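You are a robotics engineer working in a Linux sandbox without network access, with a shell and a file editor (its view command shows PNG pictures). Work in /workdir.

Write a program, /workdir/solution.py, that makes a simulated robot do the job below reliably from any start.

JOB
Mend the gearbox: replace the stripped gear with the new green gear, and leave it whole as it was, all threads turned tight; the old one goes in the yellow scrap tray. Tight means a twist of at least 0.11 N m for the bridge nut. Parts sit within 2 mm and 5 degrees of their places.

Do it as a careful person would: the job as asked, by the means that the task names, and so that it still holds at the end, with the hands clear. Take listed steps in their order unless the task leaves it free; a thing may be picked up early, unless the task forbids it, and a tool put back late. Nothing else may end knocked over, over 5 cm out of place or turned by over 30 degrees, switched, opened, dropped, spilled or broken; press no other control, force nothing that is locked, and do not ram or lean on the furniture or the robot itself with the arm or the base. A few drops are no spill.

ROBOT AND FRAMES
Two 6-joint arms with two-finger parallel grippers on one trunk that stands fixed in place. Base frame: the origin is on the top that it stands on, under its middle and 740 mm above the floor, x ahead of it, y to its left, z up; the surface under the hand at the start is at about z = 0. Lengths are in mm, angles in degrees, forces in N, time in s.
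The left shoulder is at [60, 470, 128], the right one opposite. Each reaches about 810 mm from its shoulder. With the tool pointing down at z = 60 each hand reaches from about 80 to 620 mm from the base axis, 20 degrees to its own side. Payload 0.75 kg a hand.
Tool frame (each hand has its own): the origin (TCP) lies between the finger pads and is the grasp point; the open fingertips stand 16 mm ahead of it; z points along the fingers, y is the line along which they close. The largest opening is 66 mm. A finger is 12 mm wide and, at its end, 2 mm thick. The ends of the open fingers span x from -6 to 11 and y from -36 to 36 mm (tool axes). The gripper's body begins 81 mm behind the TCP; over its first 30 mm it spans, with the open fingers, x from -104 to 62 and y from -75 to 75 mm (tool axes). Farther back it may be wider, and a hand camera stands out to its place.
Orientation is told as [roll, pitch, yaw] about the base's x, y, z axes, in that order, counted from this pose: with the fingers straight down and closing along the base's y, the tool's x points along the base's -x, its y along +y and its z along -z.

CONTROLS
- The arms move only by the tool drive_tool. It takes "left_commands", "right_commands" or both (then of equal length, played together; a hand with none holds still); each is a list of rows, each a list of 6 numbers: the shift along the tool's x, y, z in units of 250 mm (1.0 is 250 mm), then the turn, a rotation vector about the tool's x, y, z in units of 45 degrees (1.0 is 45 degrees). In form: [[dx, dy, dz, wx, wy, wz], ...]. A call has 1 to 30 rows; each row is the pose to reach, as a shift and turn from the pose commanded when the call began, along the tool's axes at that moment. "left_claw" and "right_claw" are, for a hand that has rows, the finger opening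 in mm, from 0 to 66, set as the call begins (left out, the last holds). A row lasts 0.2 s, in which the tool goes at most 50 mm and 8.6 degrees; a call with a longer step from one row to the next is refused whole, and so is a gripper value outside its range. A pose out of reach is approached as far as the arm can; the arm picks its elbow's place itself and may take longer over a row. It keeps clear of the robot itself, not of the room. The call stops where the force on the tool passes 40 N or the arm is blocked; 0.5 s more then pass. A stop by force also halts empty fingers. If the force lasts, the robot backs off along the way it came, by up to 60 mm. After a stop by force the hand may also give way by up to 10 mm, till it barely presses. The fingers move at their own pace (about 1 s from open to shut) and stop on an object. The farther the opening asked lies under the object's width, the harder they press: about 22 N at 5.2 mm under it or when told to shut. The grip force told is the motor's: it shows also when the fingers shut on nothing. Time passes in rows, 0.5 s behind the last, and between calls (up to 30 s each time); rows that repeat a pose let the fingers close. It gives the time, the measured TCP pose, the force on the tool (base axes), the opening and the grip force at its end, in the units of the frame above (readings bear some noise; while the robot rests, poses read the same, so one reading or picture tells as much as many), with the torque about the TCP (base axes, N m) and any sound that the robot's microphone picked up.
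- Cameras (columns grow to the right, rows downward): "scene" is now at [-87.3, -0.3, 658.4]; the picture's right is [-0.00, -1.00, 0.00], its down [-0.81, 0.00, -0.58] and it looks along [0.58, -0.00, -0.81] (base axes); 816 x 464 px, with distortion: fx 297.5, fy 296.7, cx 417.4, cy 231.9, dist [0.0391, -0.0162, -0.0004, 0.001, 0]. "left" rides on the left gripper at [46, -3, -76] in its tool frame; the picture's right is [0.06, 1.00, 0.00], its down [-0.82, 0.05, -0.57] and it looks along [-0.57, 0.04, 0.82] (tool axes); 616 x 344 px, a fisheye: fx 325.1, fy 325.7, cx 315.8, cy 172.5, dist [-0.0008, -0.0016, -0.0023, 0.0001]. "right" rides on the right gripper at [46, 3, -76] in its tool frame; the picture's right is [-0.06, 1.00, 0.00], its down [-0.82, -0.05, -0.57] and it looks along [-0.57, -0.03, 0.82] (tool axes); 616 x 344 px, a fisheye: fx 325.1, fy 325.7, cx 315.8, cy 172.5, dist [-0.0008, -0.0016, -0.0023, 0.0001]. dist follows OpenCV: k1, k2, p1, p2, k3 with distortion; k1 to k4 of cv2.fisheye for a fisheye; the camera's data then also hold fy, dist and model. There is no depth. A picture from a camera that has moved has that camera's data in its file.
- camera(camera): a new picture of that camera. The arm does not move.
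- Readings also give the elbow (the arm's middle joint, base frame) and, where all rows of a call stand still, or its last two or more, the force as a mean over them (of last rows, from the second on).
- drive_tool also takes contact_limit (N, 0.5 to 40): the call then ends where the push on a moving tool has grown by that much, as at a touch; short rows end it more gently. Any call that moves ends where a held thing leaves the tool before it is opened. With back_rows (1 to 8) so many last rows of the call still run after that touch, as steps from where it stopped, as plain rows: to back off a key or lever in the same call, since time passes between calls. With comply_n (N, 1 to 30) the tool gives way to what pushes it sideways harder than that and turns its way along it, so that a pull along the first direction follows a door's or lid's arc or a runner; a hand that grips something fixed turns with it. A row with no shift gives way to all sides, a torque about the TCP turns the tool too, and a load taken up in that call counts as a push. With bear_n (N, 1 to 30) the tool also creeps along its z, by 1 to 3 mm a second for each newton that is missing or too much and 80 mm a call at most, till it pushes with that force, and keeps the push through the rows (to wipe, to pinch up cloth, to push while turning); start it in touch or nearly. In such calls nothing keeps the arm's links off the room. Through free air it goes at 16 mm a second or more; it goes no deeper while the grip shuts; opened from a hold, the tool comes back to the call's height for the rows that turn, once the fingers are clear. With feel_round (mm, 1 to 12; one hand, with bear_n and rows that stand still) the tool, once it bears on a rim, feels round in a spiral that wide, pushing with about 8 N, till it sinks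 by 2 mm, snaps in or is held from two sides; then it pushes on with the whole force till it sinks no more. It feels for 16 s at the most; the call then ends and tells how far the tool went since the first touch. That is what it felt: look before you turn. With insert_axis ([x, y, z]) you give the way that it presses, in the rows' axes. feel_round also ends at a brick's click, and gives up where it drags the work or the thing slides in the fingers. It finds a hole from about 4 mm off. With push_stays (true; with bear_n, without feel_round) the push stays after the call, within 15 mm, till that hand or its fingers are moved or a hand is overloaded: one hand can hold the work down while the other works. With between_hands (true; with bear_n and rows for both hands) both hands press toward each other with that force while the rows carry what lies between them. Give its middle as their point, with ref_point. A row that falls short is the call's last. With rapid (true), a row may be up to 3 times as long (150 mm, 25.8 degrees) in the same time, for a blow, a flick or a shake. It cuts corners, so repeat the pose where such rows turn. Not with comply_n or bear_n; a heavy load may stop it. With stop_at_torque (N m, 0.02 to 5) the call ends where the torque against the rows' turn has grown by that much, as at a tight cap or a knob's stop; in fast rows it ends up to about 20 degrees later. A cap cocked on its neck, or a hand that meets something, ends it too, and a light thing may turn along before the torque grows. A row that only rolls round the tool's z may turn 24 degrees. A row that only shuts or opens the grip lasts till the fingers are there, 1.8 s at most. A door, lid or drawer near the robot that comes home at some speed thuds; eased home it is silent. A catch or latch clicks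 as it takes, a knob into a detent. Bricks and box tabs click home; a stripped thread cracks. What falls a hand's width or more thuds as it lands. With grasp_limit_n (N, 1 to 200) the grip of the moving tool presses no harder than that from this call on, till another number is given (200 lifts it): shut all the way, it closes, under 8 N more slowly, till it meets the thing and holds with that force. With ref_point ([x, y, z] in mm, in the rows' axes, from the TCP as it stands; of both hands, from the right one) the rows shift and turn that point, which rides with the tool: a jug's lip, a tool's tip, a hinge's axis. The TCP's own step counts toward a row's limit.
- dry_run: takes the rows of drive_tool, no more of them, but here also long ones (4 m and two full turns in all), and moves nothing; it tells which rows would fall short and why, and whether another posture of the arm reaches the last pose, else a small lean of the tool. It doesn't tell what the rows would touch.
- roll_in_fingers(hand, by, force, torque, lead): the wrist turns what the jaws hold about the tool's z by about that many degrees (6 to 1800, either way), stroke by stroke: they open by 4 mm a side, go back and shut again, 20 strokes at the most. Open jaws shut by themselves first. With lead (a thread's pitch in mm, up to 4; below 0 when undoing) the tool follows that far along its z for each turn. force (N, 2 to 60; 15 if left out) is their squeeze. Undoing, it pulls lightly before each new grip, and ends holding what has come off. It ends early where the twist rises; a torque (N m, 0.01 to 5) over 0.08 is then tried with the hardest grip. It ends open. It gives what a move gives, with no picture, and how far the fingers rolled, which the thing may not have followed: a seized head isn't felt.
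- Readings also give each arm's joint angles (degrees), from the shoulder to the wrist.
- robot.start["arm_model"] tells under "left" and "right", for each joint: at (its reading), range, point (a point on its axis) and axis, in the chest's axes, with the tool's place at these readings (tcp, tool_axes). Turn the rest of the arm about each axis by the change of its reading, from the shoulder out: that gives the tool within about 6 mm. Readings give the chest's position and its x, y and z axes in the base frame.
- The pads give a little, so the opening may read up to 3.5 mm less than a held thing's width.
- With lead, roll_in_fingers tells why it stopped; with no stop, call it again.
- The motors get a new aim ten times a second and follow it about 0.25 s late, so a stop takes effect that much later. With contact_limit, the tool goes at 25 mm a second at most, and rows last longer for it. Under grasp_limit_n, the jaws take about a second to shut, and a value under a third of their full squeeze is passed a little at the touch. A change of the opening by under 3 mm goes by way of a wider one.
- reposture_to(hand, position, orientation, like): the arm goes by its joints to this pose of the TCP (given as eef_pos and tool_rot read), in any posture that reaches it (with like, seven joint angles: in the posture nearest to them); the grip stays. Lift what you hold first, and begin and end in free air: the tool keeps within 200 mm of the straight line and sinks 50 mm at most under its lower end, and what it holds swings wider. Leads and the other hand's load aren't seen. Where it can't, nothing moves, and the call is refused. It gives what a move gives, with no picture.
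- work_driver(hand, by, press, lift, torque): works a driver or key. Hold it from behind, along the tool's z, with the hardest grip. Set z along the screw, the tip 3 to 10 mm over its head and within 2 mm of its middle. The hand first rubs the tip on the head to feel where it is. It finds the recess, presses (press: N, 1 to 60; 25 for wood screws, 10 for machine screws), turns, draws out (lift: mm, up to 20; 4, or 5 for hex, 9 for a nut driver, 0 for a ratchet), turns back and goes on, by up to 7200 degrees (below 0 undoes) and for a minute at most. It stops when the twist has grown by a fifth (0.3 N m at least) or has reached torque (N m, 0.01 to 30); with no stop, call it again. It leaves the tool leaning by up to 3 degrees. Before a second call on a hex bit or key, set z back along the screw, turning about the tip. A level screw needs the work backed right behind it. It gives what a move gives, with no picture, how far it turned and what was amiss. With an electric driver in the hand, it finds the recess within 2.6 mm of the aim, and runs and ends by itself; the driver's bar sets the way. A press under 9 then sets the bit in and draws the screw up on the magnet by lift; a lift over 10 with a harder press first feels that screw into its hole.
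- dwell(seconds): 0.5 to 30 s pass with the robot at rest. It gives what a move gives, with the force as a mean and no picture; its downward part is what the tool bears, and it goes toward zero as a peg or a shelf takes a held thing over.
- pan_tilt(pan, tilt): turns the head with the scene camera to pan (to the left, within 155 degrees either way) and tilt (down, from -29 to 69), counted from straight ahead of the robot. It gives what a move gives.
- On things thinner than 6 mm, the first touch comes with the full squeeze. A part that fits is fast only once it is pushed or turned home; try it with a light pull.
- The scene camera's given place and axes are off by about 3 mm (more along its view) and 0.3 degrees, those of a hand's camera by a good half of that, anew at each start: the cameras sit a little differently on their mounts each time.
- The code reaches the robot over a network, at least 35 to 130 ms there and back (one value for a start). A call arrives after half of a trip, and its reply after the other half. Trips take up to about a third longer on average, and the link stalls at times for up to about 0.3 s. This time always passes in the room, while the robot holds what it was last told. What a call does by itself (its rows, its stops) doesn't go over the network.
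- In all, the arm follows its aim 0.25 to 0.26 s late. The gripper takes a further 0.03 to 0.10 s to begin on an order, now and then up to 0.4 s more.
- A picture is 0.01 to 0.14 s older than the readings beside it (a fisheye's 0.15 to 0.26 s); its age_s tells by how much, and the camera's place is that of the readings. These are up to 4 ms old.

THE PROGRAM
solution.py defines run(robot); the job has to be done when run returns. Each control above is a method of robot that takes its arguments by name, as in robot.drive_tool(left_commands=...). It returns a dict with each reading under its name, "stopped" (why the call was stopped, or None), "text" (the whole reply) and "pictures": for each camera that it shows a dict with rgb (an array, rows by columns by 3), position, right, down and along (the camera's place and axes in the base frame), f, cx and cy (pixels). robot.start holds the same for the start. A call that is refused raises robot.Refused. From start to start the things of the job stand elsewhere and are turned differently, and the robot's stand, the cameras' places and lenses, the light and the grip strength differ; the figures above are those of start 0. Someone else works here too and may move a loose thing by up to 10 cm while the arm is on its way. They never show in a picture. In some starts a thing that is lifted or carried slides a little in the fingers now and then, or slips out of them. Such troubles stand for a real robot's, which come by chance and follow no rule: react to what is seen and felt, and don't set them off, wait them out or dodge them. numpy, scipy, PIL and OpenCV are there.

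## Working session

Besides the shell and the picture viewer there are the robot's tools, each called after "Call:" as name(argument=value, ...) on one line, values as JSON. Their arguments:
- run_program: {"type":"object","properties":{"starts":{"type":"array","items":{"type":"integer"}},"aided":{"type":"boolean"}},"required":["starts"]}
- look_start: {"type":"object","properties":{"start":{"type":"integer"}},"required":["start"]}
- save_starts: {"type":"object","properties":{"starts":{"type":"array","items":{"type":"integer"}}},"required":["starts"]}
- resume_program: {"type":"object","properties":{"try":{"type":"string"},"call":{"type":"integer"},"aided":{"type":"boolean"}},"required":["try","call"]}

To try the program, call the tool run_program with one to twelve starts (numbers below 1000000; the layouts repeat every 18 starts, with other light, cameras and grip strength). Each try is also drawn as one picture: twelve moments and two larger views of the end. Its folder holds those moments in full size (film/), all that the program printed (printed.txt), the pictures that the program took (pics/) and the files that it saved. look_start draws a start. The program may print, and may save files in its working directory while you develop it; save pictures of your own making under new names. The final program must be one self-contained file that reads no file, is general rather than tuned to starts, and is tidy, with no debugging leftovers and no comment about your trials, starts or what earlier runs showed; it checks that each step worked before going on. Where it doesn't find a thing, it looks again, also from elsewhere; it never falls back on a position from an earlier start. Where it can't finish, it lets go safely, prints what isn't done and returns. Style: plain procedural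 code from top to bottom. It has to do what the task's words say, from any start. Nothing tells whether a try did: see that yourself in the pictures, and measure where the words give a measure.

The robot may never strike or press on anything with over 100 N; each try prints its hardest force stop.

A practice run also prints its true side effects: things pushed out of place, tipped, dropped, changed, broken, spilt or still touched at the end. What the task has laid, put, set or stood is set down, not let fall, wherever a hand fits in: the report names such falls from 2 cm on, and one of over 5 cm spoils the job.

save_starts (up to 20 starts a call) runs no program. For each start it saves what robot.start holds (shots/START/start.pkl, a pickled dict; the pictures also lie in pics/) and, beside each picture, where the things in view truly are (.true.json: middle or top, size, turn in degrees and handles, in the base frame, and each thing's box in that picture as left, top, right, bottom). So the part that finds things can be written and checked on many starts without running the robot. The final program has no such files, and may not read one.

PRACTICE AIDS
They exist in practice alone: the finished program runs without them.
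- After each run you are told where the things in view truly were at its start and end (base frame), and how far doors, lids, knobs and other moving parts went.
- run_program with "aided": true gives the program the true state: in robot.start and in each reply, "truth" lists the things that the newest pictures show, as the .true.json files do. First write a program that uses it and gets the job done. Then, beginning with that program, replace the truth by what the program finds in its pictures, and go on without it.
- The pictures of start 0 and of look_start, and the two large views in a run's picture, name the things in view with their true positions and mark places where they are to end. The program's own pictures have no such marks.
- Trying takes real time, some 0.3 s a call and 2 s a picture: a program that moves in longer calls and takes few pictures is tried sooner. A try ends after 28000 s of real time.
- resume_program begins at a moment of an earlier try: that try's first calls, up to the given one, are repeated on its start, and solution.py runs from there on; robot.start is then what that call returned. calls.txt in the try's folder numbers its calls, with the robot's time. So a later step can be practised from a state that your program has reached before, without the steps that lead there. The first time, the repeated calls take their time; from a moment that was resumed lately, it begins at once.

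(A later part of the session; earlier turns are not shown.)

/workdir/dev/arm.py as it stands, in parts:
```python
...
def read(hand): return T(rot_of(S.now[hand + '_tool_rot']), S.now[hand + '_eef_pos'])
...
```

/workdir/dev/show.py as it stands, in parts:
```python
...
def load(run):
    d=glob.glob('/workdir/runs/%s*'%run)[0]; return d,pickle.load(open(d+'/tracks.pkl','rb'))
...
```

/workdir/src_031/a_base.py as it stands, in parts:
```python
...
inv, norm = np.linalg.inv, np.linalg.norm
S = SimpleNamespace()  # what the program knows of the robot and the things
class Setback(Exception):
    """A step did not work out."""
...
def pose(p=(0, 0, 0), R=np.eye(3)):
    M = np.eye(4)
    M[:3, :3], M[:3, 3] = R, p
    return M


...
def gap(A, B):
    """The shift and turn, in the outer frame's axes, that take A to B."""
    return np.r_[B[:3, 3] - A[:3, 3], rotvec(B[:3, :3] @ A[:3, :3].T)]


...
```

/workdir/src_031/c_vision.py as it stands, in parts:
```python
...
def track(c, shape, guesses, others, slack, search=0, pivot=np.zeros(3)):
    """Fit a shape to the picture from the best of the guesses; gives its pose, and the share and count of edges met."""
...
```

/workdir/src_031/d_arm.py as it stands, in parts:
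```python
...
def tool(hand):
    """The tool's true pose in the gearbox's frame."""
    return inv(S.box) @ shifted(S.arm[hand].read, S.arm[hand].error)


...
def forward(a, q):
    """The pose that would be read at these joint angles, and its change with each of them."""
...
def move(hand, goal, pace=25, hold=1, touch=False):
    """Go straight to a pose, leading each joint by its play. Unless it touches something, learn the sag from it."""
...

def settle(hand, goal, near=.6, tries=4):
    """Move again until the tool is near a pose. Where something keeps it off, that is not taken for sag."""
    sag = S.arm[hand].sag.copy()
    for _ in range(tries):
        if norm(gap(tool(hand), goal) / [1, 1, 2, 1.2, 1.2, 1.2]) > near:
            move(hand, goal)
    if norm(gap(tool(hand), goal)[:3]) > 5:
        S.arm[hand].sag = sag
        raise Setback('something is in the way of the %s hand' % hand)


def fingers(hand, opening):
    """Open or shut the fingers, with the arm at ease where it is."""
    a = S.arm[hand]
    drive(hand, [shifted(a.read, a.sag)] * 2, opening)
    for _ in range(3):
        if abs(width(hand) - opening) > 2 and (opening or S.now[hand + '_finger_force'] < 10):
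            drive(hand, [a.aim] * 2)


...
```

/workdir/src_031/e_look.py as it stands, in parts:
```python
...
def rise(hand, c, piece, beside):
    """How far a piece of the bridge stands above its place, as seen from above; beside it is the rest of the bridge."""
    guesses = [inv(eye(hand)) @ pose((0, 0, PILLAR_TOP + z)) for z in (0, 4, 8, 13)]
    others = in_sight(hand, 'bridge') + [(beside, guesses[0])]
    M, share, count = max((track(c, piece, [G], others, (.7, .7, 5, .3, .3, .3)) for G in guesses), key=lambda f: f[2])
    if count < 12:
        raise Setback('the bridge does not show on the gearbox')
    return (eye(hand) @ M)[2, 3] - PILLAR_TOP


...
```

View /workdir/runs/032_start117/film.png

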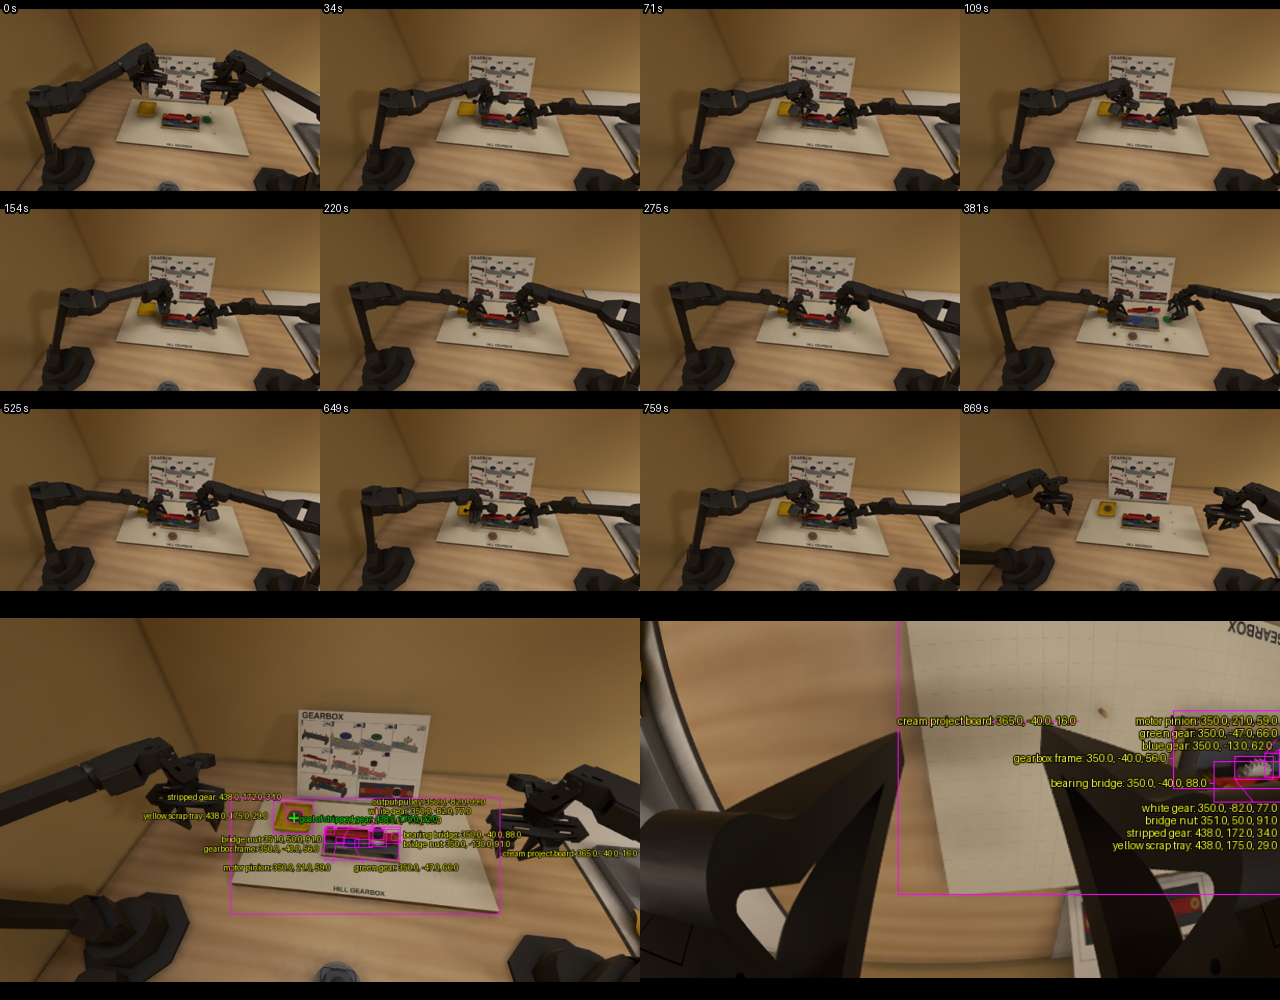

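```bash
cd /workdir; cp solution.py solution_032.py; ls runs/032_start116; cat runs/032_start116/printed.txt; ls runs/032_start116/film; ls runs/032_start116/pics | head -5; ls runs/032_start116/pics | wc -l; df -h /workdir | tail -1
```

```text
calls.txt
film
film.png
pics
printed.txt
solution.py
Setback: something is in the way of the left hand
00_0s.png
01_33s.png
02_72s.png
03_113s.png
04_160s.png
05_229s.png
06_313s.png
07_439s.png
08_603s.png
09_706s.png
10_829s.png
11_959s.png
000_left.json
000_left.png
000_right.json
000_right.png
000_scene.json
154
/dev/vda        252G  3.1G   79G   4% /
```

```bash
cd /workdir; cat dev/hooks.py; ls dev
```

```text
# ================================================================ DEBUG
import os, pickle, traceback, builtins
np.set_printoptions(precision=1, suppress=True, linewidth=220)
D = SimpleNamespace(calls=0, depth=0, log=None, pics=[], moves=[], truth={})
def note(*a):
    if D.log is None: D.log = open('trace.txt', 'w')
    print('%4d %4.0fs' % (D.calls, S.now.get('time_s', 0) if hasattr(S, 'now') else 0), ' ' * D.depth, *a, file=D.log); D.log.flush()
def short(M): return '%s%s' % (M[:3, 3].round(1) + 0, (rotvec(M[:3, :3]).round(1) + 0))
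def rpy(M):
    R = M[:3, :3] @ np.diag([-1., 1, -1]); yaw = np.degrees(np.arctan2(R[1, 0], R[0, 0])); z = -M[:3, 2]
    return '%s tilt%s yaw %.1f' % (M[:3, 3].round(1) + 0, np.degrees(np.arcsin(z[:2])).round(1) + 0, yaw)
class Wrapped:
    def __init__(s, r): s.r = r; s.Refused = r.Refused; s.start = r.start
    def __getattr__(s, n):
        def f(**k):
            D.calls += 1
            r = getattr(s.r, n)(**k)
            if n == 'camera':
                r['pictures'][k['camera']]['call'] = D.calls
                t = [x for x in r.get('truth', []) if 'size' in x and 'centre' in x]
                for x in t:
                    if x['name'] == 'gearbox frame' and 'box' not in D.truth: D.truth['box'] = np.array(x['centre']) * [1, 1, 0]
                now = [(x['name'], (np.array(x['centre']) - D.truth.get('box', 0)).round().astype(int).tolist(), x['yaw'], x['tilt']) for x in t]
                new = [x for x in now if x not in D.truth.setdefault(x[0], [])[-2 if 'nut' in x[0] else -1:]]
                for x in new: D.truth[x[0]].append(x)
                if new: note('TRUE', '; '.join('%s %s y%.0f t%.0f' % x for x in new))
            elif r.get('stopped') or 'sound' in r.get('text', '') or 'heard' in r.get('text', ''):
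                note('REPLY', [l for l in r['text'].split('\n') if not l.startswith(('left', 'right', 'chest', 'head', 'time'))])
            return r
        return f
def state(hand):
    n = S.now; a = S.arm[hand]
    return '%s F%s Mz %.2f w %.1f' % (rpy(tool(hand)), np.array(n[hand + '_ft_force']), n[hand + '_moment'][2], width(hand)) + (' held %s' % short(carried(hand)) if a.held else '')
def traced(name, after=None, enter=False):
    f = globals()[name]
    def g(*a, **k):
        words = [x if isinstance(x, str) else round(float(x), 1) for x in a if isinstance(x, (str, int, float))]
        if enter: note('>', name, *words)
        D.depth += 1
        try: r = f(*a, **k)
        finally: D.depth -= 1
        if after: note(name, *words, '->', after(r, *a))
        return r
    globals()[name] = g
for n in "steady pick set_down search unscrew take_on_seat look_on_seat twist_pulley rock feel_in come_over clear_away".split(): traced(n, enter=True)
for n in 'travel settle fingers take let_go lower stroke'.split(): traced(n, lambda r, h, *a: ('' if r is None else str(r)[:5] + ' ') + state(h))
traced('on_yellow', lambda r, *a: r)
traced('rise', lambda r, *a: '%.1f %s' % (r, D.last))
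traced('end_rise', lambda r: r)
traced('sight', lambda r, h, c: '%s %s err %s' % (r, D.last, S.arm[h].error + 0))
traced('inspect', lambda r, h, c: '%s off %s' % (D.last, gap(np.eye(4), inv(S.arm[h].grip) @ inv(S.arm[h].way.grasp)) + 0))
traced('locate', lambda r, h, c, n, *a: '%s %s %s' % (r, D.last, short(S.at[n]) if n in S.at else ''))
_move = move
def move(hand, goal, *a, **k):
    A = S.arm[hand]; row = dict(hand=hand, q0=angles(hand), r0=A.read, aim0=A.aim, sag=A.sag.copy(), goal=as_read(hand, goal), touch=k.get('touch'), held=A.held, call=D.calls + 1, t=S.now['time_s'])
    _move(hand, goal, *a, **k)
    D.moves.append(dict(row, q1=angles(hand), r1=A.read, aim1=A.aim, F=S.now[hand + '_ft_force'], Mo=S.now[hand + '_moment']))
    if k.get('touch'): note('touch', state(hand))
_spin = spin
def spin(hand, angle, *a, **k):
    r = _spin(hand, angle, *a, **k)
    if abs(angle) < 20: note('spin', angle, state(hand))
    return r
_track = track
def track(c, shape, guesses, others, slack, search=0, pivot=np.zeros(3)):
    r = _track(c, shape, guesses, others, slack, search, pivot)
    key = (c.get('call', 0), len(shape), shape[0].colour)
    D.last = (D.last + ' ' if getattr(D, 'key', None) == key else '') + '%.2f/%d' % r[1:]; D.key = key
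    D.pics.append(dict(call=c.get('call', 0), c={k: v for k, v in c.items() if k not in ('soft', 'tone', 'maps', 'rgb', 'hidden')}, hidden=np.packbits(c['hidden']), gain=c['soft'].mean((0, 1)) / c['rgb'].mean((0, 1)),
                       shape=shape, guesses=guesses, others=others, slack=slack, search=search, pivot=pivot, result=r))
    return r
def mark(i):
    d = {k: v for k, v in vars(S).items() if k != 'robot'}
    d['now'] = {k: v for k, v in d['now'].items() if k != 'pictures'}
    hear(S.robot.dwell(seconds=.5))
    pickle.dump((D.calls, d, D.truth), open('mark%d.pkl' % i, 'wb')); note('MARK', i, 'call', D.calls)
def stepped(i, f):
    def g(*name):
        if i < FIRST: return
        if i > LAST: raise SystemExit
        if not getattr(D, 'marked', {}).get(i): mark(i); D.marked = {i: 1}
        note('STEP', i, f.__name__, *name)
        try: return f(*name)
        except Setback as e: note('SETBACK', e); raise
    return g
STEPS = [(w, stepped(i, f), *n) for i, (w, f, *n) in enumerate(STEPS)]
_begin, _run = begin, run
def begin(robot):
    if not RESUME: return _begin(robot)
    D.calls, d, D.truth = pickle.load(open(RESUME, 'rb')); vars(S).update(d); S.robot = robot; hear(robot.start)
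def run(robot):
    try: _run(Wrapped(robot))
    except SystemExit: pass
    except Exception: note(traceback.format_exc()); print(traceback.format_exc())
    finally: pickle.dump(D.pics, open('tracks.pkl', 'wb')); pickle.dump((D.moves, S.arm), open('moves.pkl', 'wb'))
    print('time %.0f calls %d' % (S.now['time_s'], D.calls))
arm.py
build.py
dbg.py
e3.py
e4.py
e5.py
e6.py
e7.py
faults.py
fol.py
hooks.py
kin.py
lib0.py
mdl.py
mk.sh
mont.py
mv.py
ov.py
pick.py
plt.py
show.py
t1.py
t10.py
t11.py
t12.py
t13.py
t14.py
t15.py
t16.py
t17.py
t18.py
t19.py
t2.py
t20.py
t21.py
t22.py
t3.py
t4.py
t40.py
t5.py
t6.py
t7.py
t8.py
t9.py
tn.sh
tr.sh
trk.py
vis0.py
```

```bash
cd /workdir; cat > dev/t41.py <<'E'
import sys,glob,pickle
exec(open('/workdir/solution_032.py').read())
np.set_printoptions(precision=2, suppress=True, linewidth=220)
rows=[]
for k,d in enumerate(sorted(glob.glob('/workdir/runs/027*')+glob.glob('/workdir/runs/03[01]*'))):
    try: M,A=pickle.load(open(d+'/moves.pkl','rb'))
    except Exception as e: continue
    for m in M:
        if m['touch']: continue
        a=A[m['hand']]
        F,J=forward(a,m['q1'])
        e=np.linalg.lstsq(J,gap(m['r1'],m['aim1']),rcond=1e-3)[0]
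        e0=np.linalg.lstsq(forward(a,m['q0'])[1],gap(m['r0'],m['aim0']),rcond=1e-3)[0]
        reach=norm(F[:2,3]-a.points[0][:2])
        miss=gap(m['goal'],m['r1'])
        rows.append(np.r_[k,m['hand']=='left',reach,m['q1']-m['q0'],e,m['q1'],miss,norm(gap(m['r0'],m['goal'])[:3])])
R=np.array(rows); np.save('/tmp/R.npy',R); print(R.shape)
for lo,hi in ((200,350),(350,420),(420,470),(470,520),(520,560),(560,600),(600,700)):
    s=R[(R[:,2]>lo)&(R[:,2]<=hi)]
    out=[]
    for j in range(3):
        up=s[s[:,3+j]>.4][:,9+j]; dn=s[s[:,3+j]<-.4][:,9+j]
        out.append('j%d mid %.2f half %.2f (sd %.2f n%d/%d)'%(j,(np.median(up)+np.median(dn))/2,(np.median(up)-np.median(dn))/2,(up.std()+dn.std())/2,len(up),len(dn)))
    print(lo,hi,len(s),*out,'miss',np.percentile(norm(s[:,21:24],axis=1),[50,90,99]))
E
python3 dev/t41.py 2>&1 | grep -v Warn; cat dev/faults.py
```

```text
  return _methods._mean(a, axis=axis, dtype=dtype,
  ret = ret.dtype.type(ret / rcount)
  ret = _var(a, axis=axis, dtype=dtype, out=out, ddof=ddof,
  arrmean = um.true_divide(arrmean, div, out=arrmean,
  ret = ret.dtype.type(ret / rcount)
(8485, 28)
200 350 490 j0 mid 0.16 half 0.14 (sd 0.29 n23/23) j1 mid 0.42 half 0.41 (sd 0.37 n143/173) j2 mid 0.25 half 0.49 (sd 0.40 n175/100) miss [1.97 4.02 7.06]
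350 420 1274 j0 mid 0.08 half 0.23 (sd 0.26 n39/19) j1 mid 0.13 half 0.54 (sd 0.38 n424/295) j2 mid 0.55 half 0.45 (sd 0.44 n435/292) miss [1.55 3.22 6.07]
420 470 2750 j0 mid 0.12 half 0.24 (sd 0.24 n59/22) j1 mid 0.08 half 0.59 (sd 0.40 n588/373) j2 mid 0.65 half 0.43 (sd 0.55 n854/613) miss [1.6  3.3  7.34]
470 520 2806 j0 mid 0.10 half 0.24 (sd 0.19 n46/28) j1 mid 0.08 half 0.65 (sd 0.44 n478/373) j2 mid 0.63 half 0.48 (sd 0.74 n928/676) miss [1.68 3.59 6.64]
520 560 1036 j0 mid 0.05 half 0.21 (sd 0.21 n12/5) j1 mid -0.04 half 0.65 (sd 0.50 n157/116) j2 mid 0.91 half 0.43 (sd 1.26 n375/251) miss [1.81 4.08 7.19]
560 600 86 j0 mid nan half nan (sd nan n1/0) j1 mid -0.66 half 0.71 (sd 0.89 n18/20) j2 mid 1.56 half 0.44 (sd 1.98 n38/23) miss [2.49 5.35 8.55]
600 700 38 j0 mid nan half nan (sd nan n0/0) j1 mid -1.24 half 0.95 (sd 0.86 n4/2) j2 mid 3.44 half 0.14 (sd 1.31 n17/6) miss [ 3.49  8.69 12.92]

# ---------------- injected faults (development only)
_move2 = move
def move(hand, goal, *a, **k):
    A = S.arm[hand]
    for f in DROPS:
        step, name, z = f
        if A.held == name and step in D.marked and not getattr(D, 'busy', 0):
            z0, z1 = carried(hand)[2, 3], (goal @ A.grip)[2, 3]
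            if min(z0, z1) < z < max(z0, z1):
                DROPS.remove(f)
                _move2(hand, shifted(tool(hand), gap(tool(hand), goal) * (z - z0) / (z1 - z0)), *a, **k)
                note('DROP', name, state(hand))
                S.robot.drive_tool(**{hand + '_commands': [[0] * 6] * 3, hand + '_claw': min(66, width(hand) + 8)})
                lose(name, carried(hand)); A.held = None
                play(hand, np.zeros((3, 6)), A.aim, A.way.opening)
                raise Setback('the %s was dropped on purpose' % name)
    return _move2(hand, goal, *a, **k)
_grasp_for = grasp_for
def grasp_for(hand, name, M, way):
    for f in TIGHT:
        if f[1] == name and f[0] in D.marked:
            if S.arm[hand].held == name: TIGHT.remove(f)
            elif way is not PARTS[name].spare[f[2]]: return None
    return _grasp_for(hand, name, M, way)
```

```bash
cd /workdir; cat > dev/cams.py <<'E'
import sys,glob,json,os
d=glob.glob('/workdir/runs/%s*'%sys.argv[1])[0]
calls=[l.split() for l in open(d+'/calls.txt') if l.split() and l.split()[-1]=='camera']
fs=sorted(glob.glob(d+'/pics/*.json'))[3:]
out=[]
for f,c in zip(fs,calls):
    j=json.load(open(f)); out.append('%s:%s%s'%(c[0],os.path.basename(f)[4],[round(x) for x in j['position']]))
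print(' '.join(o.replace(' ','') for o in out))
E
python3 dev/cams.py 032_start116
```

```text
5:r[295,-124,246] 8:r[289,-198,147] 14:r[299,-172,100] 19:l[294,147,244] 22:l[297,139,218] 24:l[296,140,205] 102:l[299,48,192] 107:l[190,98,152] 113:l[192,96,146] 118:l[297,208,150] 122:l[297,184,96] 131:r[298,-130,224] 134:r[297,-129,207] 228:r[345,-66,190] 233:r[260,-114,145] 240:r[256,-118,146] 245:r[305,22,210] 247:r[308,20,196] 259:r[308,17,224] 263:r[397,-2,161] 269:r[394,-3,164] 273:r[309,20,190] 277:r[309,20,174] 285:r[309,19,198] 289:r[220,7,152] 294:r[220,4,153] 298:r[166,-168,169] 303:r[171,-170,144] 309:r[173,-168,121] 315:r[174,-172,147] 319:r[307,18,206] 322:r[308,18,193] 337:r[308,16,204] 340:r[397,-6,182] 343:r[396,-4,155] 347:r[395,-3,135] 352:r[393,-5,149] 356:r[308,19,226] 358:r[308,19,222] 371:r[309,17,197] 381:l[298,184,80] 385:r[307,17,206] 386:l[298,184,80] 391:r[207,-179,159] 394:r[208,-179,134] 398:r[207,-177,157] 406:r[146,-269,240] 409:r[210,-231,155] 412:r[212,-232,135] 417:r[212,-231,114] 421:r[211,-235,139] 424:l[299,210,149] 429:l[296,187,96] 436:r[297,-131,206] 439:r[296,-131,195] 449:r[297,-130,194] 525:l[190,184,162] 530:l[188,190,136] 536:l[190,191,114] 540:l[186,196,138] 543:r[297,-198,153] 546:r[300,-170,101] 553:l[293,145,209] 558:l[295,144,197] 567:l[297,143,197] 615:l[295,143,220] 618:l[296,142,206] 665:l[229,-30,167] 670:l[220,-30,143] 676:l[221,-31,125] 680:l[220,-26,146] 686:l[294,116,190] 690:l[291,159,159] 697:l[297,159,160]
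```

```bash
cd /workdir; python3 - <<'E'
p='src/d_arm.py'; s=open(p).read()
old=s[s.index("def settle("):s.index("def fingers(")]
new='''def settle(hand, goal, near=.6, tries=4):
    """Move again until the tool is near a pose. Where something keeps it off, that is not taken for sag."""
    sag = S.arm[hand].sag.copy()
    for _ in range(tries):
        if norm(gap(tool(hand), goal) / [1, 1, 2, 1.2, 1.2, 1.2]) > near:
            move(hand, goal)
    for _ in range(4):
        if norm(gap(tool(hand), goal)[:3]) > 4 and S.now[hand + '_ft_force'][2] < 4:
            move(hand, goal)
    if norm(gap(tool(hand), goal)[:3]) > 5:
        S.arm[hand].sag = sag
        raise Setback('something is in the way of the %s hand' % hand)


'''
s=s.replace(old,new); open(p,'w').write(s)
p='src/e_look.py'; s=open(p).read()
s=s.replace("M, share, count = max((track(c, piece,","M, _, count = max((track(c, piece,"); open(p,'w').write(s)
E
python3 dev/build.py
```

```text
(no output)
```

Call:
run_program(starts=[118,119,120,121,122,123,124,125,116,134,132,129], aided=true)

```text
start 118: the program ran to its end; ended at 862 s after 596 calls; force stops 0; side effects: none; picture: runs/033_start118/film.png
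truly, at the start (base frame, mm): blue gear middle [350.0, -13.0, 62.0], turned -90.0 degrees; green gear middle [333.0, -321.0, 30.0], turned 171.0 degrees; white gear middle [350.0, -82.0, 77.0], turned -90.0 degrees; bearing bridge middle [350.0, -40.0, 88.0], turned -90.0 degrees; bridge nut middle [350.0, 50.0, 91.0], turned -90.0 degrees; bridge nut middle [350.0, -130.0, 91.0], turned -90.0 degrees; output pulley middle [350.0, -82.0, 99.0], turned -90.0 degrees; stripped gear middle [350.0, -47.0, 66.0], turned -90.0 degrees; yellow scrap tray top [435.0, 175.0, 22.0], turned -90.0 degrees; gearbox frame middle [350.0, -40.0, 56.0], turned -90.0 degrees; motor pinion middle [350.0, 22.0, 59.0], turned to 0.0 degrees (shut 0.0, open 360.0); yellow scrap tray middle [435.0, 175.0, 29.0], turned -90.0 degrees; cream project board middle [365.0, -40.0, 16.0], turned -90.0 degrees; gearbox leaflet middle [635.0, -40.0, 133.0], turned -90.0 degrees
truly, at the end (base frame, mm): blue gear middle [351.0, -13.0, 62.0], turned -90.0 degrees; green gear middle [350.0, -47.0, 66.0], turned 165.0 degrees; white gear middle [350.0, -81.0, 77.0], turned -92.0 degrees; bearing bridge middle [351.0, -39.0, 88.0], turned -90.0 degrees; bridge nut middle [351.0, 50.0, 91.0], turned 38.0 degrees; bridge nut middle [350.0, -130.0, 91.0], turned 54.0 degrees; output pulley middle [350.0, -81.0, 99.0], turned -92.0 degrees; stripped gear middle [436.0, 171.0, 34.0], turned -136.0 degrees; yellow scrap tray top [435.0, 175.0, 22.0], turned -90.0 degrees; yellow scrap tray middle [435.0, 175.0, 29.0], turned -90.0 degrees; motor pinion middle [351.0, 22.0, 59.0], turned to -0.0 degrees (shut 0.0, open 360.0); gearbox frame middle [350.0, -40.0, 56.0], turned -90.0 degrees; cream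 project board middle [365.0, -40.0, 16.0], turned -90.0 degrees
truly, parts that move: motor pinion turns from 0 (shut) to 360 (open) degrees: 0 at the start, 0 to 0 on the way, -0 at the end
time 862 calls 596

start 119: the program ran to its end; ended at 966 s after 689 calls; force stops 0; side effects: none; picture: runs/033_start119/film.png
truly, at the start (base frame, mm): blue gear middle [300.0, -63.0, 62.0], turned -90.0 degrees; green gear middle [359.0, -295.0, 30.0], turned 25.0 degrees; white gear middle [300.0, -132.0, 77.0], turned -90.0 degrees; bearing bridge middle [300.0, -90.0, 88.0], turned -90.0 degrees; bridge nut middle [300.0, 0.0, 91.0], turned -90.0 degrees; bridge nut middle [300.0, -180.0, 91.0], turned -90.0 degrees; output pulley middle [300.0, -132.0, 99.0], turned -90.0 degrees; stripped gear middle [300.0, -97.0, 66.0], turned -90.0 degrees; yellow scrap tray top [385.0, 125.0, 22.0], turned -90.0 degrees; gearbox frame middle [300.0, -90.0, 56.0], turned -90.0 degrees; motor pinion middle [300.0, -28.0, 59.0], turned to 0.0 degrees (shut 0.0, open 360.0); yellow scrap tray middle [385.0, 125.0, 29.0], turned -90.0 degrees; cream project board middle [315.0, -90.0, 16.0], turned -90.0 degrees; gearbox leaflet middle [585.0, -90.0, 133.0], turned -90.0 degrees
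truly, at the end (base frame, mm): blue gear middle [301.0, -63.0, 62.0], turned -90.0 degrees; green gear middle [301.0, -97.0, 66.0], turned 16.0 degrees; white gear middle [301.0, -131.0, 77.0], turned -76.0 degrees; bearing bridge middle [301.0, -90.0, 88.0], turned -90.0 degrees; bridge nut middle [301.0, 0.0, 91.0], turned 36.0 degrees; bridge nut middle [301.0, -180.0, 91.0], turned 57.0 degrees; output pulley middle [301.0, -131.0, 99.0], turned -76.0 degrees; stripped gear middle [384.0, 124.0, 34.0], turned -165.0 degrees; yellow scrap tray top [385.0, 125.0, 22.0], turned -90.0 degrees; gearbox frame middle [301.0, -90.0, 56.0], turned -90.0 degrees; yellow scrap tray middle [385.0, 125.0, 29.0], turned -90.0 degrees; cream project board middle [315.0, -90.0, 16.0], turned -90.0 degrees; motor pinion middle [301.0, -28.0, 59.0], turned to -0.0 degrees (shut 0.0, open 360.0); gearbox leaflet middle [585.0, -90.0, 133.0], turned -90.0 degrees
truly, parts that move: motor pinion turns from 0 (shut) to 360 (open) degrees: 0 at the start, 0 to 0 on the way, -0 at the end
time 966 calls 689

start 120: the program ran to its end; ended at 929 s after 641 calls; force stops 0; side effects: none; picture: runs/033_start120/film.png
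truly, at the start (base frame, mm): blue gear middle [350.0, 37.0, 62.0], turned -90.0 degrees; green gear middle [250.0, 108.0, 30.0], turned -26.0 degrees; white gear middle [350.0, -32.0, 77.0], turned -90.0 degrees; bearing bridge middle [350.0, 10.0, 88.0], turned -90.0 degrees; bridge nut middle [350.0, 100.0, 91.0], turned -90.0 degrees; bridge nut middle [350.0, -80.0, 91.0], turned -90.0 degrees; output pulley middle [350.0, -32.0, 99.0], turned -90.0 degrees; stripped gear middle [350.0, 3.0, 66.0], turned -90.0 degrees; yellow scrap tray top [435.0, 225.0, 22.0], turned -90.0 degrees; gearbox frame middle [350.0, 10.0, 56.0], turned -90.0 degrees; motor pinion middle [350.0, 72.0, 59.0], turned to -0.0 degrees (shut 0.0, open 360.0); cream project board middle [365.0, 10.0, 16.0], turned -90.0 degrees; yellow scrap tray middle [435.0, 225.0, 29.0], turned -90.0 degrees; gearbox leaflet middle [635.0, 10.0, 133.0], turned -90.0 degrees
truly, at the end (base frame, mm): blue gear middle [350.0, 38.0, 62.0], turned -92.0 degrees; green gear middle [350.0, 3.0, 66.0], turned 18.0 degrees; white gear middle [350.0, -31.0, 77.0], turned -63.0 degrees; bearing bridge middle [350.0, 11.0, 88.0], turned -90.0 degrees; bridge nut middle [350.0, 100.0, 91.0], turned 25.0 degrees; bridge nut middle [349.0, -80.0, 91.0], turned 45.0 degrees; output pulley middle [350.0, -31.0, 99.0], turned -63.0 degrees; stripped gear middle [436.0, 226.0, 34.0], turned -120.0 degrees; yellow scrap tray top [435.0, 225.0, 22.0], turned -90.0 degrees; yellow scrap tray middle [435.0, 225.0, 29.0], turned -90.0 degrees; motor pinion middle [350.0, 72.0, 59.0], turned to -0.0 degrees (shut 0.0, open 360.0); gearbox frame middle [350.0, 10.0, 56.0], turned -90.0 degrees; cream project board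 middle [365.0, 10.0, 16.0], turned -90.0 degrees; yellow duster middle [134.0, -721.0, 23.0], its own corners [[193.0, -819.0, 13.0], [104.0, -807.0, 20.0], [11.0, -637.0, 21.0], [243.0, -643.0, 29.0]], 37% lying open
truly, parts that move: motor pinion turns from 0 (shut) to 360 (open) degrees: -0 at the start, -0 to -0 on the way, -0 at the end
time 929 calls 641

start 121: the program ran to its end; ended at 865 s after 605 calls; force stops 0; side effects: none; picture: runs/033_start121/film.png
truly, at the start (base frame, mm): blue gear middle [250.0, 37.0, 62.0], turned -90.0 degrees; green gear middle [162.0, -163.0, 30.0], turned -29.0 degrees; white gear middle [250.0, -32.0, 77.0], turned -90.0 degrees; bearing bridge middle [250.0, 10.0, 88.0], turned -90.0 degrees; bridge nut middle [250.0, 100.0, 91.0], turned -90.0 degrees; bridge nut middle [250.0, -80.0, 91.0], turned -90.0 degrees; output pulley middle [250.0, -32.0, 99.0], turned -90.0 degrees; stripped gear middle [250.0, 3.0, 66.0], turned -90.0 degrees; yellow scrap tray top [244.0, 198.0, 22.0], turned -158.0 degrees; gearbox frame middle [250.0, 10.0, 56.0], turned -90.0 degrees; yellow scrap tray middle [244.0, 198.0, 29.0], turned -158.0 degrees; motor pinion middle [250.0, 72.0, 59.0], turned to 0.0 degrees (shut 0.0, open 360.0); cream project board middle [265.0, 10.0, 16.0], turned -90.0 degrees; gearbox leaflet middle [537.0, 26.0, 133.0], turned -89.0 degrees
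truly, at the end (base frame, mm): blue gear middle [250.0, 38.0, 62.0], turned -90.0 degrees; green gear middle [250.0, 3.0, 66.0], turned -45.0 degrees; white gear middle [250.0, -31.0, 77.0], turned -97.0 degrees; bearing bridge middle [250.0, 11.0, 88.0], turned -91.0 degrees; bridge nut middle [250.0, 101.0, 91.0], turned 37.0 degrees; bridge nut middle [249.0, -79.0, 91.0], turned 39.0 degrees; output pulley middle [250.0, -31.0, 99.0], turned -97.0 degrees; stripped gear middle [243.0, 197.0, 34.0], turned -135.0 degrees; yellow scrap tray top [244.0, 198.0, 22.0], turned -158.0 degrees; yellow scrap tray middle [244.0, 198.0, 29.0], turned -158.0 degrees; motor pinion middle [250.0, 72.0, 59.0], turned to 0.0 degrees (shut 0.0, open 360.0); gearbox frame middle [250.0, 11.0, 56.0], turned -90.0 degrees; cream project board middle [265.0, 10.0, 16.0], turned -90.0 degrees; gearbox leaflet middle [537.0, 26.0, 133.0], turned -89.0 degrees
truly, parts that move: motor pinion turns from 0 (shut) to 360 (open) degrees: 0 at the start, 0 to 0 on the way, 0 at the end
time 865 calls 605

start 122: the program ran to its end; ended at 810 s after 612 calls; force stops 1, the hardest at 43 N; side effects: none; picture: runs/033_start122/film.png
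truly, at the start (base frame, mm): blue gear middle [300.0, -63.0, 62.0], turned -90.0 degrees; green gear middle [390.0, -192.0, 30.0], turned -91.0 degrees; white gear middle [300.0, -131.0, 77.0], turned -90.0 degrees; bearing bridge middle [300.0, -90.0, 88.0], turned -90.0 degrees; bridge nut middle [300.0, 0.0, 91.0], turned -90.0 degrees; bridge nut middle [300.0, -180.0, 91.0], turned -90.0 degrees; output pulley middle [300.0, -131.0, 99.0], turned -90.0 degrees; stripped gear middle [300.0, -97.0, 66.0], turned -90.0 degrees; yellow scrap tray top [385.0, 125.0, 22.0], turned -90.0 degrees; yellow scrap tray middle [385.0, 125.0, 29.0], turned -90.0 degrees; motor pinion middle [300.0, -28.0, 59.0], turned to 0.0 degrees (shut 0.0, open 360.0); gearbox frame middle [300.0, -90.0, 56.0], turned -90.0 degrees; cream project board middle [315.0, -90.0, 16.0], turned -90.0 degrees; gearbox leaflet middle [588.0, -107.0, 133.0], turned -90.0 degrees
truly, at the end (base frame, mm): blue gear middle [300.0, -62.0, 62.0], turned -98.0 degrees; green gear middle [300.0, -97.0, 66.0], turned -69.0 degrees; white gear middle [300.0, -131.0, 77.0], turned -101.0 degrees; bearing bridge middle [366.0, -65.0, 25.0], turned -85.0 degrees; bridge nut middle [212.0, 49.0, 24.0], turned 80.0 degrees; bridge nut middle [212.0, -228.0, 24.0], turned 92.0 degrees; output pulley middle [282.0, -133.0, 93.0], turned -90.0 degrees; stripped gear middle [411.0, -5.0, 30.0], turned -50.0 degrees; yellow scrap tray top [385.0, 125.0, 22.0], turned -90.0 degrees; gearbox frame middle [300.0, -89.0, 56.0], turned -90.0 degrees; yellow scrap tray middle [385.0, 125.0, 29.0], turned -90.0 degrees; cream project board middle [315.0, -90.0, 16.0], turned -90.0 degrees; motor pinion middle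 [300.0, -28.0, 59.0], turned to 11.7 degrees (shut 0.0, open 360.0); gearbox leaflet middle [588.0, -107.0, 133.0], turned -90.0 degrees
truly, parts that move: motor pinion turns from 0 (shut) to 360 (open) degrees: 0 at the start, 0 to 11.7 on the way, 11.7 at the end
Setback: the bridge does not go on
Setback: the bridge does not go on
Setback: the right hand was stopped: stopped in row 7 (right hand): the force on the tool passed its limit at 43 N (the readings are from after the stop); the commanded pose is now the measured one
Setback: the bridge does not show on the gearbox
Setback: the bridge slipped out of the fingers
Not done: put the bridge back, screw the right nut tight, screw the left nut tight, put the old gear in the tray
time 810 calls 612

start 123: the program ran to its end; ended at 1009 s after 699 calls; force stops 0; side effects: none; picture: runs/033_start123/film.png
truly, at the start (base frame, mm): blue gear middle [350.0, -13.0, 62.0], turned -90.0 degrees; green gear middle [436.0, 34.0, 30.0], turned -169.0 degrees; white gear middle [350.0, -81.0, 77.0], turned -90.0 degrees; bearing bridge middle [350.0, -40.0, 88.0], turned -90.0 degrees; bridge nut middle [350.0, 50.0, 91.0], turned -90.0 degrees; bridge nut middle [350.0, -130.0, 91.0], turned -90.0 degrees; output pulley middle [350.0, -81.0, 99.0], turned -90.0 degrees; stripped gear middle [350.0, -47.0, 66.0], turned -90.0 degrees; yellow scrap tray top [393.0, 137.0, 22.0], turned -86.0 degrees; gearbox frame middle [350.0, -40.0, 56.0], turned -90.0 degrees; motor pinion middle [350.0, 22.0, 59.0], turned to -0.0 degrees (shut 0.0, open 360.0); yellow scrap tray middle [393.0, 137.0, 29.0], turned -86.0 degrees; cream project board middle [365.0, -40.0, 16.0], turned -90.0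 degrees; gearbox leaflet middle [640.0, -53.0, 133.0], turned -89.0 degrees
truly, at the end (base frame, mm): blue gear middle [350.0, -12.0, 62.0], turned -90.0 degrees; green gear middle [350.0, -47.0, 66.0], turned 179.0 degrees; white gear middle [350.0, -81.0, 77.0], turned -83.0 degrees; bearing bridge middle [351.0, -39.0, 88.0], turned -90.0 degrees; bridge nut middle [351.0, 50.0, 91.0], turned 20.0 degrees; bridge nut middle [350.0, -130.0, 91.0], turned 55.0 degrees; output pulley middle [350.0, -81.0, 99.0], turned -83.0 degrees; stripped gear middle [393.0, 135.0, 34.0], turned -149.0 degrees; yellow scrap tray top [393.0, 137.0, 22.0], turned -86.0 degrees; yellow scrap tray middle [393.0, 137.0, 29.0], turned -86.0 degrees; gearbox frame middle [350.0, -40.0, 56.0], turned -90.0 degrees; motor pinion middle [350.0, 22.0, 59.0], turned to 0.0 degrees (shut 0.0, open 360.0); cream project board middle [365.0, -40.0, 16.0], turned -90.0 degrees
truly, parts that move: motor pinion turns from 0 (shut) to 360 (open) degrees: -0 at the start, -0 to -0 on the way, 0 at the end
time 1009 calls 699

start 124: the program ran to its end; ended at 897 s after 647 calls; force stops 0; side effects: none; picture: runs/033_start124/film.png
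truly, at the start (base frame, mm): blue gear middle [350.0, -63.0, 62.0], turned -90.0 degrees; green gear middle [268.0, -284.0, 30.0], turned -64.0 degrees; white gear middle [350.0, -131.0, 77.0], turned -90.0 degrees; bearing bridge middle [350.0, -90.0, 88.0], turned -90.0 degrees; bridge nut middle [350.0, 0.0, 91.0], turned -90.0 degrees; bridge nut middle [350.0, -180.0, 91.0], turned -90.0 degrees; output pulley middle [350.0, -131.0, 99.0], turned -90.0 degrees; stripped gear middle [350.0, -97.0, 66.0], turned -90.0 degrees; yellow scrap tray top [370.0, 94.0, 22.0], turned -77.0 degrees; motor pinion middle [350.0, -28.0, 59.0], turned to 0.0 degrees (shut 0.0, open 360.0); yellow scrap tray middle [370.0, 94.0, 29.0], turned -77.0 degrees; gearbox frame middle [350.0, -90.0, 56.0], turned -90.0 degrees; cream project board middle [365.0, -90.0, 16.0], turned -90.0 degrees; gearbox leaflet middle [640.0, -73.0, 133.0], turned -90.0 degrees
truly, at the end (base frame, mm): blue gear middle [351.0, -63.0, 62.0], turned -90.0 degrees; green gear middle [351.0, -97.0, 66.0], turned 1.0 degrees; white gear middle [350.0, -132.0, 77.0], turned -86.0 degrees; bearing bridge middle [350.0, -90.0, 88.0], turned -90.0 degrees; bridge nut middle [351.0, 0.0, 91.0], turned 32.0 degrees; bridge nut middle [350.0, -180.0, 91.0], turned 51.0 degrees; output pulley middle [350.0, -132.0, 99.0], turned -86.0 degrees; stripped gear middle [368.0, 93.0, 34.0], turned -128.0 degrees; yellow scrap tray top [370.0, 94.0, 22.0], turned -77.0 degrees; gearbox frame middle [350.0, -90.0, 56.0], turned -90.0 degrees; yellow scrap tray middle [370.0, 94.0, 29.0], turned -77.0 degrees; cream project board middle [365.0, -90.0, 16.0], turned -90.0 degrees; motor pinion middle [350.0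, -29.0, 59.0], turned to -0.0 degrees (shut 0.0, open 360.0)
truly, parts that move: motor pinion turns from 0 (shut) to 360 (open) degrees: 0 at the start, 0 to 0 on the way, -0 at the end
time 897 calls 647

start 125: the program ran to its end; ended at 866 s after 612 calls; force stops 0; side effects: none; picture: runs/033_start125/film.png
truly, at the start (base frame, mm): blue gear middle [350.0, -63.0, 62.0], turned -90.0 degrees; green gear middle [333.0, -327.0, 30.0], turned -94.0 degrees; white gear middle [350.0, -131.0, 77.0], turned -90.0 degrees; bearing bridge middle [350.0, -90.0, 88.0], turned -90.0 degrees; bridge nut middle [350.0, 0.0, 91.0], turned -90.0 degrees; bridge nut middle [350.0, -180.0, 91.0], turned -90.0 degrees; output pulley middle [350.0, -131.0, 99.0], turned -90.0 degrees; stripped gear middle [350.0, -97.0, 66.0], turned -90.0 degrees; yellow scrap tray top [435.0, 125.0, 22.0], turned -90.0 degrees; motor pinion middle [350.0, -28.0, 59.0], turned to 0.0 degrees (shut 0.0, open 360.0); gearbox frame middle [350.0, -90.0, 56.0], turned -90.0 degrees; yellow scrap tray middle [435.0, 125.0, 29.0], turned -90.0 degrees; cream project board middle [365.0, -90.0, 16.0], turned -90.0 degrees; gearbox leaflet middle [635.0, -90.0, 133.0], turned -90.0 degrees
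truly, at the end (base frame, mm): blue gear middle [351.0, -63.0, 62.0], turned -90.0 degrees; green gear middle [351.0, -97.0, 66.0], turned -90.0 degrees; white gear middle [351.0, -131.0, 77.0], turned -89.0 degrees; bearing bridge middle [351.0, -89.0, 88.0], turned -90.0 degrees; bridge nut middle [351.0, 0.0, 91.0], turned 60.0 degrees; bridge nut middle [351.0, -180.0, 91.0], turned 62.0 degrees; output pulley middle [351.0, -131.0, 99.0], turned -89.0 degrees; stripped gear middle [434.0, 123.0, 34.0], turned -121.0 degrees; yellow scrap tray top [435.0, 125.0, 22.0], turned -90.0 degrees; gearbox frame middle [351.0, -90.0, 56.0], turned -90.0 degrees; yellow scrap tray middle [435.0, 125.0, 29.0], turned -90.0 degrees; cream project board middle [365.0, -90.0, 16.0], turned -90.0 degrees; motor pinion middle [351.0, -28.0, 59.0], turned to -0.0 degrees (shut 0.0, open 360.0)
truly, parts that move: motor pinion turns from 0 (shut) to 360 (open) degrees: 0 at the start, 0 to 0 on the way, -0 at the end
time 866 calls 612

start 116: the program ran to its end; ended at 1007 s after 732 calls; force stops 0; side effects: none; picture: runs/033_start116/film.png
truly, at the start (base frame, mm): blue gear middle [300.0, 37.0, 62.0], turned -90.0 degrees; green gear middle [162.0, -185.0, 30.0], turned -125.0 degrees; white gear middle [300.0, -32.0, 77.0], turned -90.0 degrees; bearing bridge middle [300.0, 10.0, 88.0], turned -90.0 degrees; bridge nut middle [300.0, 100.0, 91.0], turned -90.0 degrees; bridge nut middle [300.0, -80.0, 91.0], turned -90.0 degrees; output pulley middle [300.0, -32.0, 99.0], turned -90.0 degrees; stripped gear middle [300.0, 3.0, 66.0], turned -90.0 degrees; yellow scrap tray top [297.0, 191.0, 22.0], turned 78.0 degrees; gearbox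 frame middle [300.0, 10.0, 56.0], turned -90.0 degrees; motor pinion middle [300.0, 72.0, 59.0], turned to 0.0 degrees (shut 0.0, open 360.0); cream project board middle [315.0, 10.0, 16.0], turned -90.0 degrees; yellow scrap tray middle [297.0, 191.0, 29.0], turned 78.0 degrees; gearbox leaflet middle [585.0, 10.0, 133.0], turned -90.0 degrees
truly, at the end (base frame, mm): blue gear middle [300.0, 37.0, 62.0], turned -90.0 degrees; green gear middle [300.0, 2.0, 66.0], turned -119.0 degrees; white gear middle [300.0, -32.0, 77.0], turned -96.0 degrees; bearing bridge middle [300.0, 10.0, 88.0], turned -90.0 degrees; bridge nut middle [300.0, 100.0, 91.0], turned -17.0 degrees; bridge nut middle [300.0, -80.0, 91.0], turned 37.0 degrees; output pulley middle [300.0, -32.0, 99.0], turned -96.0 degrees; stripped gear middle [296.0, 187.0, 34.0], turned -134.0 degrees; yellow scrap tray top [297.0, 191.0, 22.0], turned 78.0 degrees; yellow scrap tray middle [297.0, 191.0, 29.0], turned 78.0 degrees; motor pinion middle [300.0, 71.0, 59.0], turned to 0.0 degrees (shut 0.0, open 360.0); gearbox frame middle [300.0, 10.0, 56.0], turned -90.0 degrees; cream project board middle [315.0, 10.0, 16.0], turned -90.0 degrees
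truly, parts that move: motor pinion turns from 0 (shut) to 360 (open) degrees: 0 at the start, 0 to 0 on the way, 0 at the end
time 1007 calls 732

start 134: the program ran to its end; ended at 885 s after 651 calls; force stops 0; side effects: none; picture: runs/033_start134/film.png
truly, at the start (base frame, mm): blue gear middle [300.0, 37.0, 62.0], turned -90.0 degrees; green gear middle [162.0, -185.0, 30.0], turned -125.0 degrees; white gear middle [300.0, -31.0, 77.0], turned -90.0 degrees; bearing bridge middle [300.0, 10.0, 88.0], turned -90.0 degrees; bridge nut middle [300.0, 100.0, 91.0], turned -90.0 degrees; bridge nut middle [300.0, -80.0, 91.0], turned -90.0 degrees; output pulley middle [300.0, -31.0, 99.0], turned -90.0 degrees; stripped gear middle [300.0, 3.0, 66.0], turned -90.0 degrees; yellow scrap tray top [297.0, 191.0, 22.0], turned 78.0 degrees; motor pinion middle [300.0, 72.0, 59.0], turned to 0.0 degrees (shut 0.0, open 360.0); yellow scrap tray middle [297.0, 191.0, 29.0], turned 78.0 degrees; gearbox frame middle [300.0, 10.0, 56.0], turned -90.0 degrees; cream project board middle [315.0, 10.0, 16.0], turned -90.0 degrees; gearbox leaflet middle [585.0, 10.0, 133.0], turned -90.0 degrees
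truly, at the end (base frame, mm): blue gear middle [300.0, 37.0, 62.0], turned -90.0 degrees; green gear middle [300.0, 3.0, 66.0], turned -120.0 degrees; white gear middle [300.0, -31.0, 77.0], turned -93.0 degrees; bearing bridge middle [300.0, 11.0, 88.0], turned -90.0 degrees; bridge nut middle [301.0, 100.0, 91.0], turned 21.0 degrees; bridge nut middle [300.0, -80.0, 91.0], turned 40.0 degrees; output pulley middle [300.0, -31.0, 99.0], turned -93.0 degrees; stripped gear middle [296.0, 186.0, 34.0], turned -135.0 degrees; yellow scrap tray top [297.0, 191.0, 22.0], turned 78.0 degrees; yellow scrap tray middle [297.0, 191.0, 29.0], turned 78.0 degrees; motor pinion middle [300.0, 72.0, 59.0], turned to 0.0 degrees (shut 0.0, open 360.0); gearbox frame middle [300.0, 10.0, 56.0], turned -90.0 degrees; cream project board middle [315.0, 10.0, 16.0], turned -90.0 degrees
truly, parts that move: motor pinion turns from 0 (shut) to 360 (open) degrees: 0 at the start, 0 to 0 on the way, 0 at the end
time 885 calls 651

start 132: the program ran to its end; ended at 989 s after 713 calls; force stops 0; side effects: none; picture: runs/033_start132/film.png
truly, at the start (base frame, mm): blue gear middle [350.0, -13.0, 62.0], turned -90.0 degrees; green gear middle [249.0, -15.0, 30.0], turned 3.0 degrees; white gear middle [350.0, -82.0, 77.0], turned -90.0 degrees; bearing bridge middle [350.0, -40.0, 88.0], turned -90.0 degrees; bridge nut middle [350.0, 50.0, 91.0], turned -90.0 degrees; bridge nut middle [350.0, -130.0, 91.0], turned -90.0 degrees; output pulley middle [350.0, -82.0, 99.0], turned -90.0 degrees; stripped gear middle [350.0, -47.0, 66.0], turned -90.0 degrees; yellow scrap tray top [435.0, 175.0, 22.0], turned -90.0 degrees; gearbox frame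 middle [350.0, -40.0, 56.0], turned -90.0 degrees; motor pinion middle [350.0, 22.0, 59.0], turned to -0.0 degrees (shut 0.0, open 360.0); cream project board middle [365.0, -40.0, 16.0], turned -90.0 degrees; yellow scrap tray middle [435.0, 175.0, 29.0], turned -90.0 degrees; gearbox leaflet middle [640.0, -50.0, 133.0], turned -90.0 degrees
truly, at the end (base frame, mm): blue gear middle [350.0, -12.0, 62.0], turned -90.0 degrees; green gear middle [350.0, -47.0, 66.0], turned -1.0 degrees; white gear middle [350.0, -81.0, 77.0], turned -96.0 degrees; bearing bridge middle [350.0, -39.0, 88.0], turned -90.0 degrees; bridge nut middle [350.0, 51.0, 91.0], turned 24.0 degrees; bridge nut middle [350.0, -129.0, 91.0], turned 57.0 degrees; output pulley middle [350.0, -81.0, 99.0], turned -96.0 degrees; stripped gear middle [437.0, 174.0, 34.0], turned -149.0 degrees; yellow scrap tray top [435.0, 175.0, 22.0], turned -90.0 degrees; yellow scrap tray middle [435.0, 175.0, 29.0], turned -90.0 degrees; motor pinion middle [350.0, 22.0, 59.0], turned to 0.0 degrees (shut 0.0, open 360.0); gearbox frame middle [350.0, -39.0, 56.0], turned -90.0 degrees; cream project board middle [365.0, -40.0, 16.0], turned -90.0 degrees
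truly, parts that move: motor pinion turns from 0 (shut) to 360 (open) degrees: -0 at the start, -0 to -0 on the way, 0 at the end
time 988 calls 713

start 129: the program ran to its end; ended at 870 s after 597 calls; force stops 0; side effects: none; picture: runs/033_start129/film.png
truly, at the start (base frame, mm): blue gear middle [300.0, -63.0, 62.0], turned -90.0 degrees; green gear middle [230.0, -338.0, 30.0], turned 14.0 degrees; white gear middle [300.0, -132.0, 77.0], turned -90.0 degrees; bearing bridge middle [300.0, -90.0, 88.0], turned -90.0 degrees; bridge nut middle [300.0, 0.0, 91.0], turned -90.0 degrees; bridge nut middle [300.0, -180.0, 91.0], turned -90.0 degrees; output pulley middle [300.0, -132.0, 99.0], turned -90.0 degrees; stripped gear middle [300.0, -97.0, 66.0], turned -90.0 degrees; yellow scrap tray top [385.0, 125.0, 22.0], turned -90.0 degrees; motor pinion middle [300.0, -28.0, 59.0], turned to 0.0 degrees (shut 0.0, open 360.0); yellow scrap tray middle [385.0, 125.0, 29.0], turned -90.0 degrees; gearbox frame middle [300.0, -90.0, 56.0], turned -90.0 degrees; cream project board middle [315.0, -90.0, 16.0], turned -90.0 degrees; gearbox leaflet middle [585.0, -90.0, 133.0], turned -90.0 degrees
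truly, at the end (base frame, mm): blue gear middle [301.0, -63.0, 62.0], turned -90.0 degrees; green gear middle [301.0, -97.0, 66.0], turned 75.0 degrees; white gear middle [301.0, -132.0, 77.0], turned -86.0 degrees; bearing bridge middle [301.0, -90.0, 88.0], turned -90.0 degrees; bridge nut middle [301.0, 0.0, 91.0], turned 38.0 degrees; bridge nut middle [301.0, -180.0, 91.0], turned 40.0 degrees; output pulley middle [301.0, -132.0, 99.0], turned -86.0 degrees; stripped gear middle [388.0, 125.0, 34.0], turned -163.0 degrees; yellow scrap tray top [385.0, 125.0, 22.0], turned -90.0 degrees; gearbox frame middle [301.0, -90.0, 56.0], turned -90.0 degrees; yellow scrap tray middle [385.0, 125.0, 29.0], turned -90.0 degrees; cream project board middle [315.0, -90.0, 16.0], turned -90.0 degrees; motor pinion middle [301.0, -29.0, 59.0], turned to -0.0 degrees (shut 0.0, open 360.0); gearbox leaflet middle [585.0, -90.0, 133.0], turned -90.0 degrees
truly, parts that move: motor pinion turns from 0 (shut) to 360 (open) degrees: 0 at the start, 0 to 0 on the way, -0 at the end
time 870 calls 597
```

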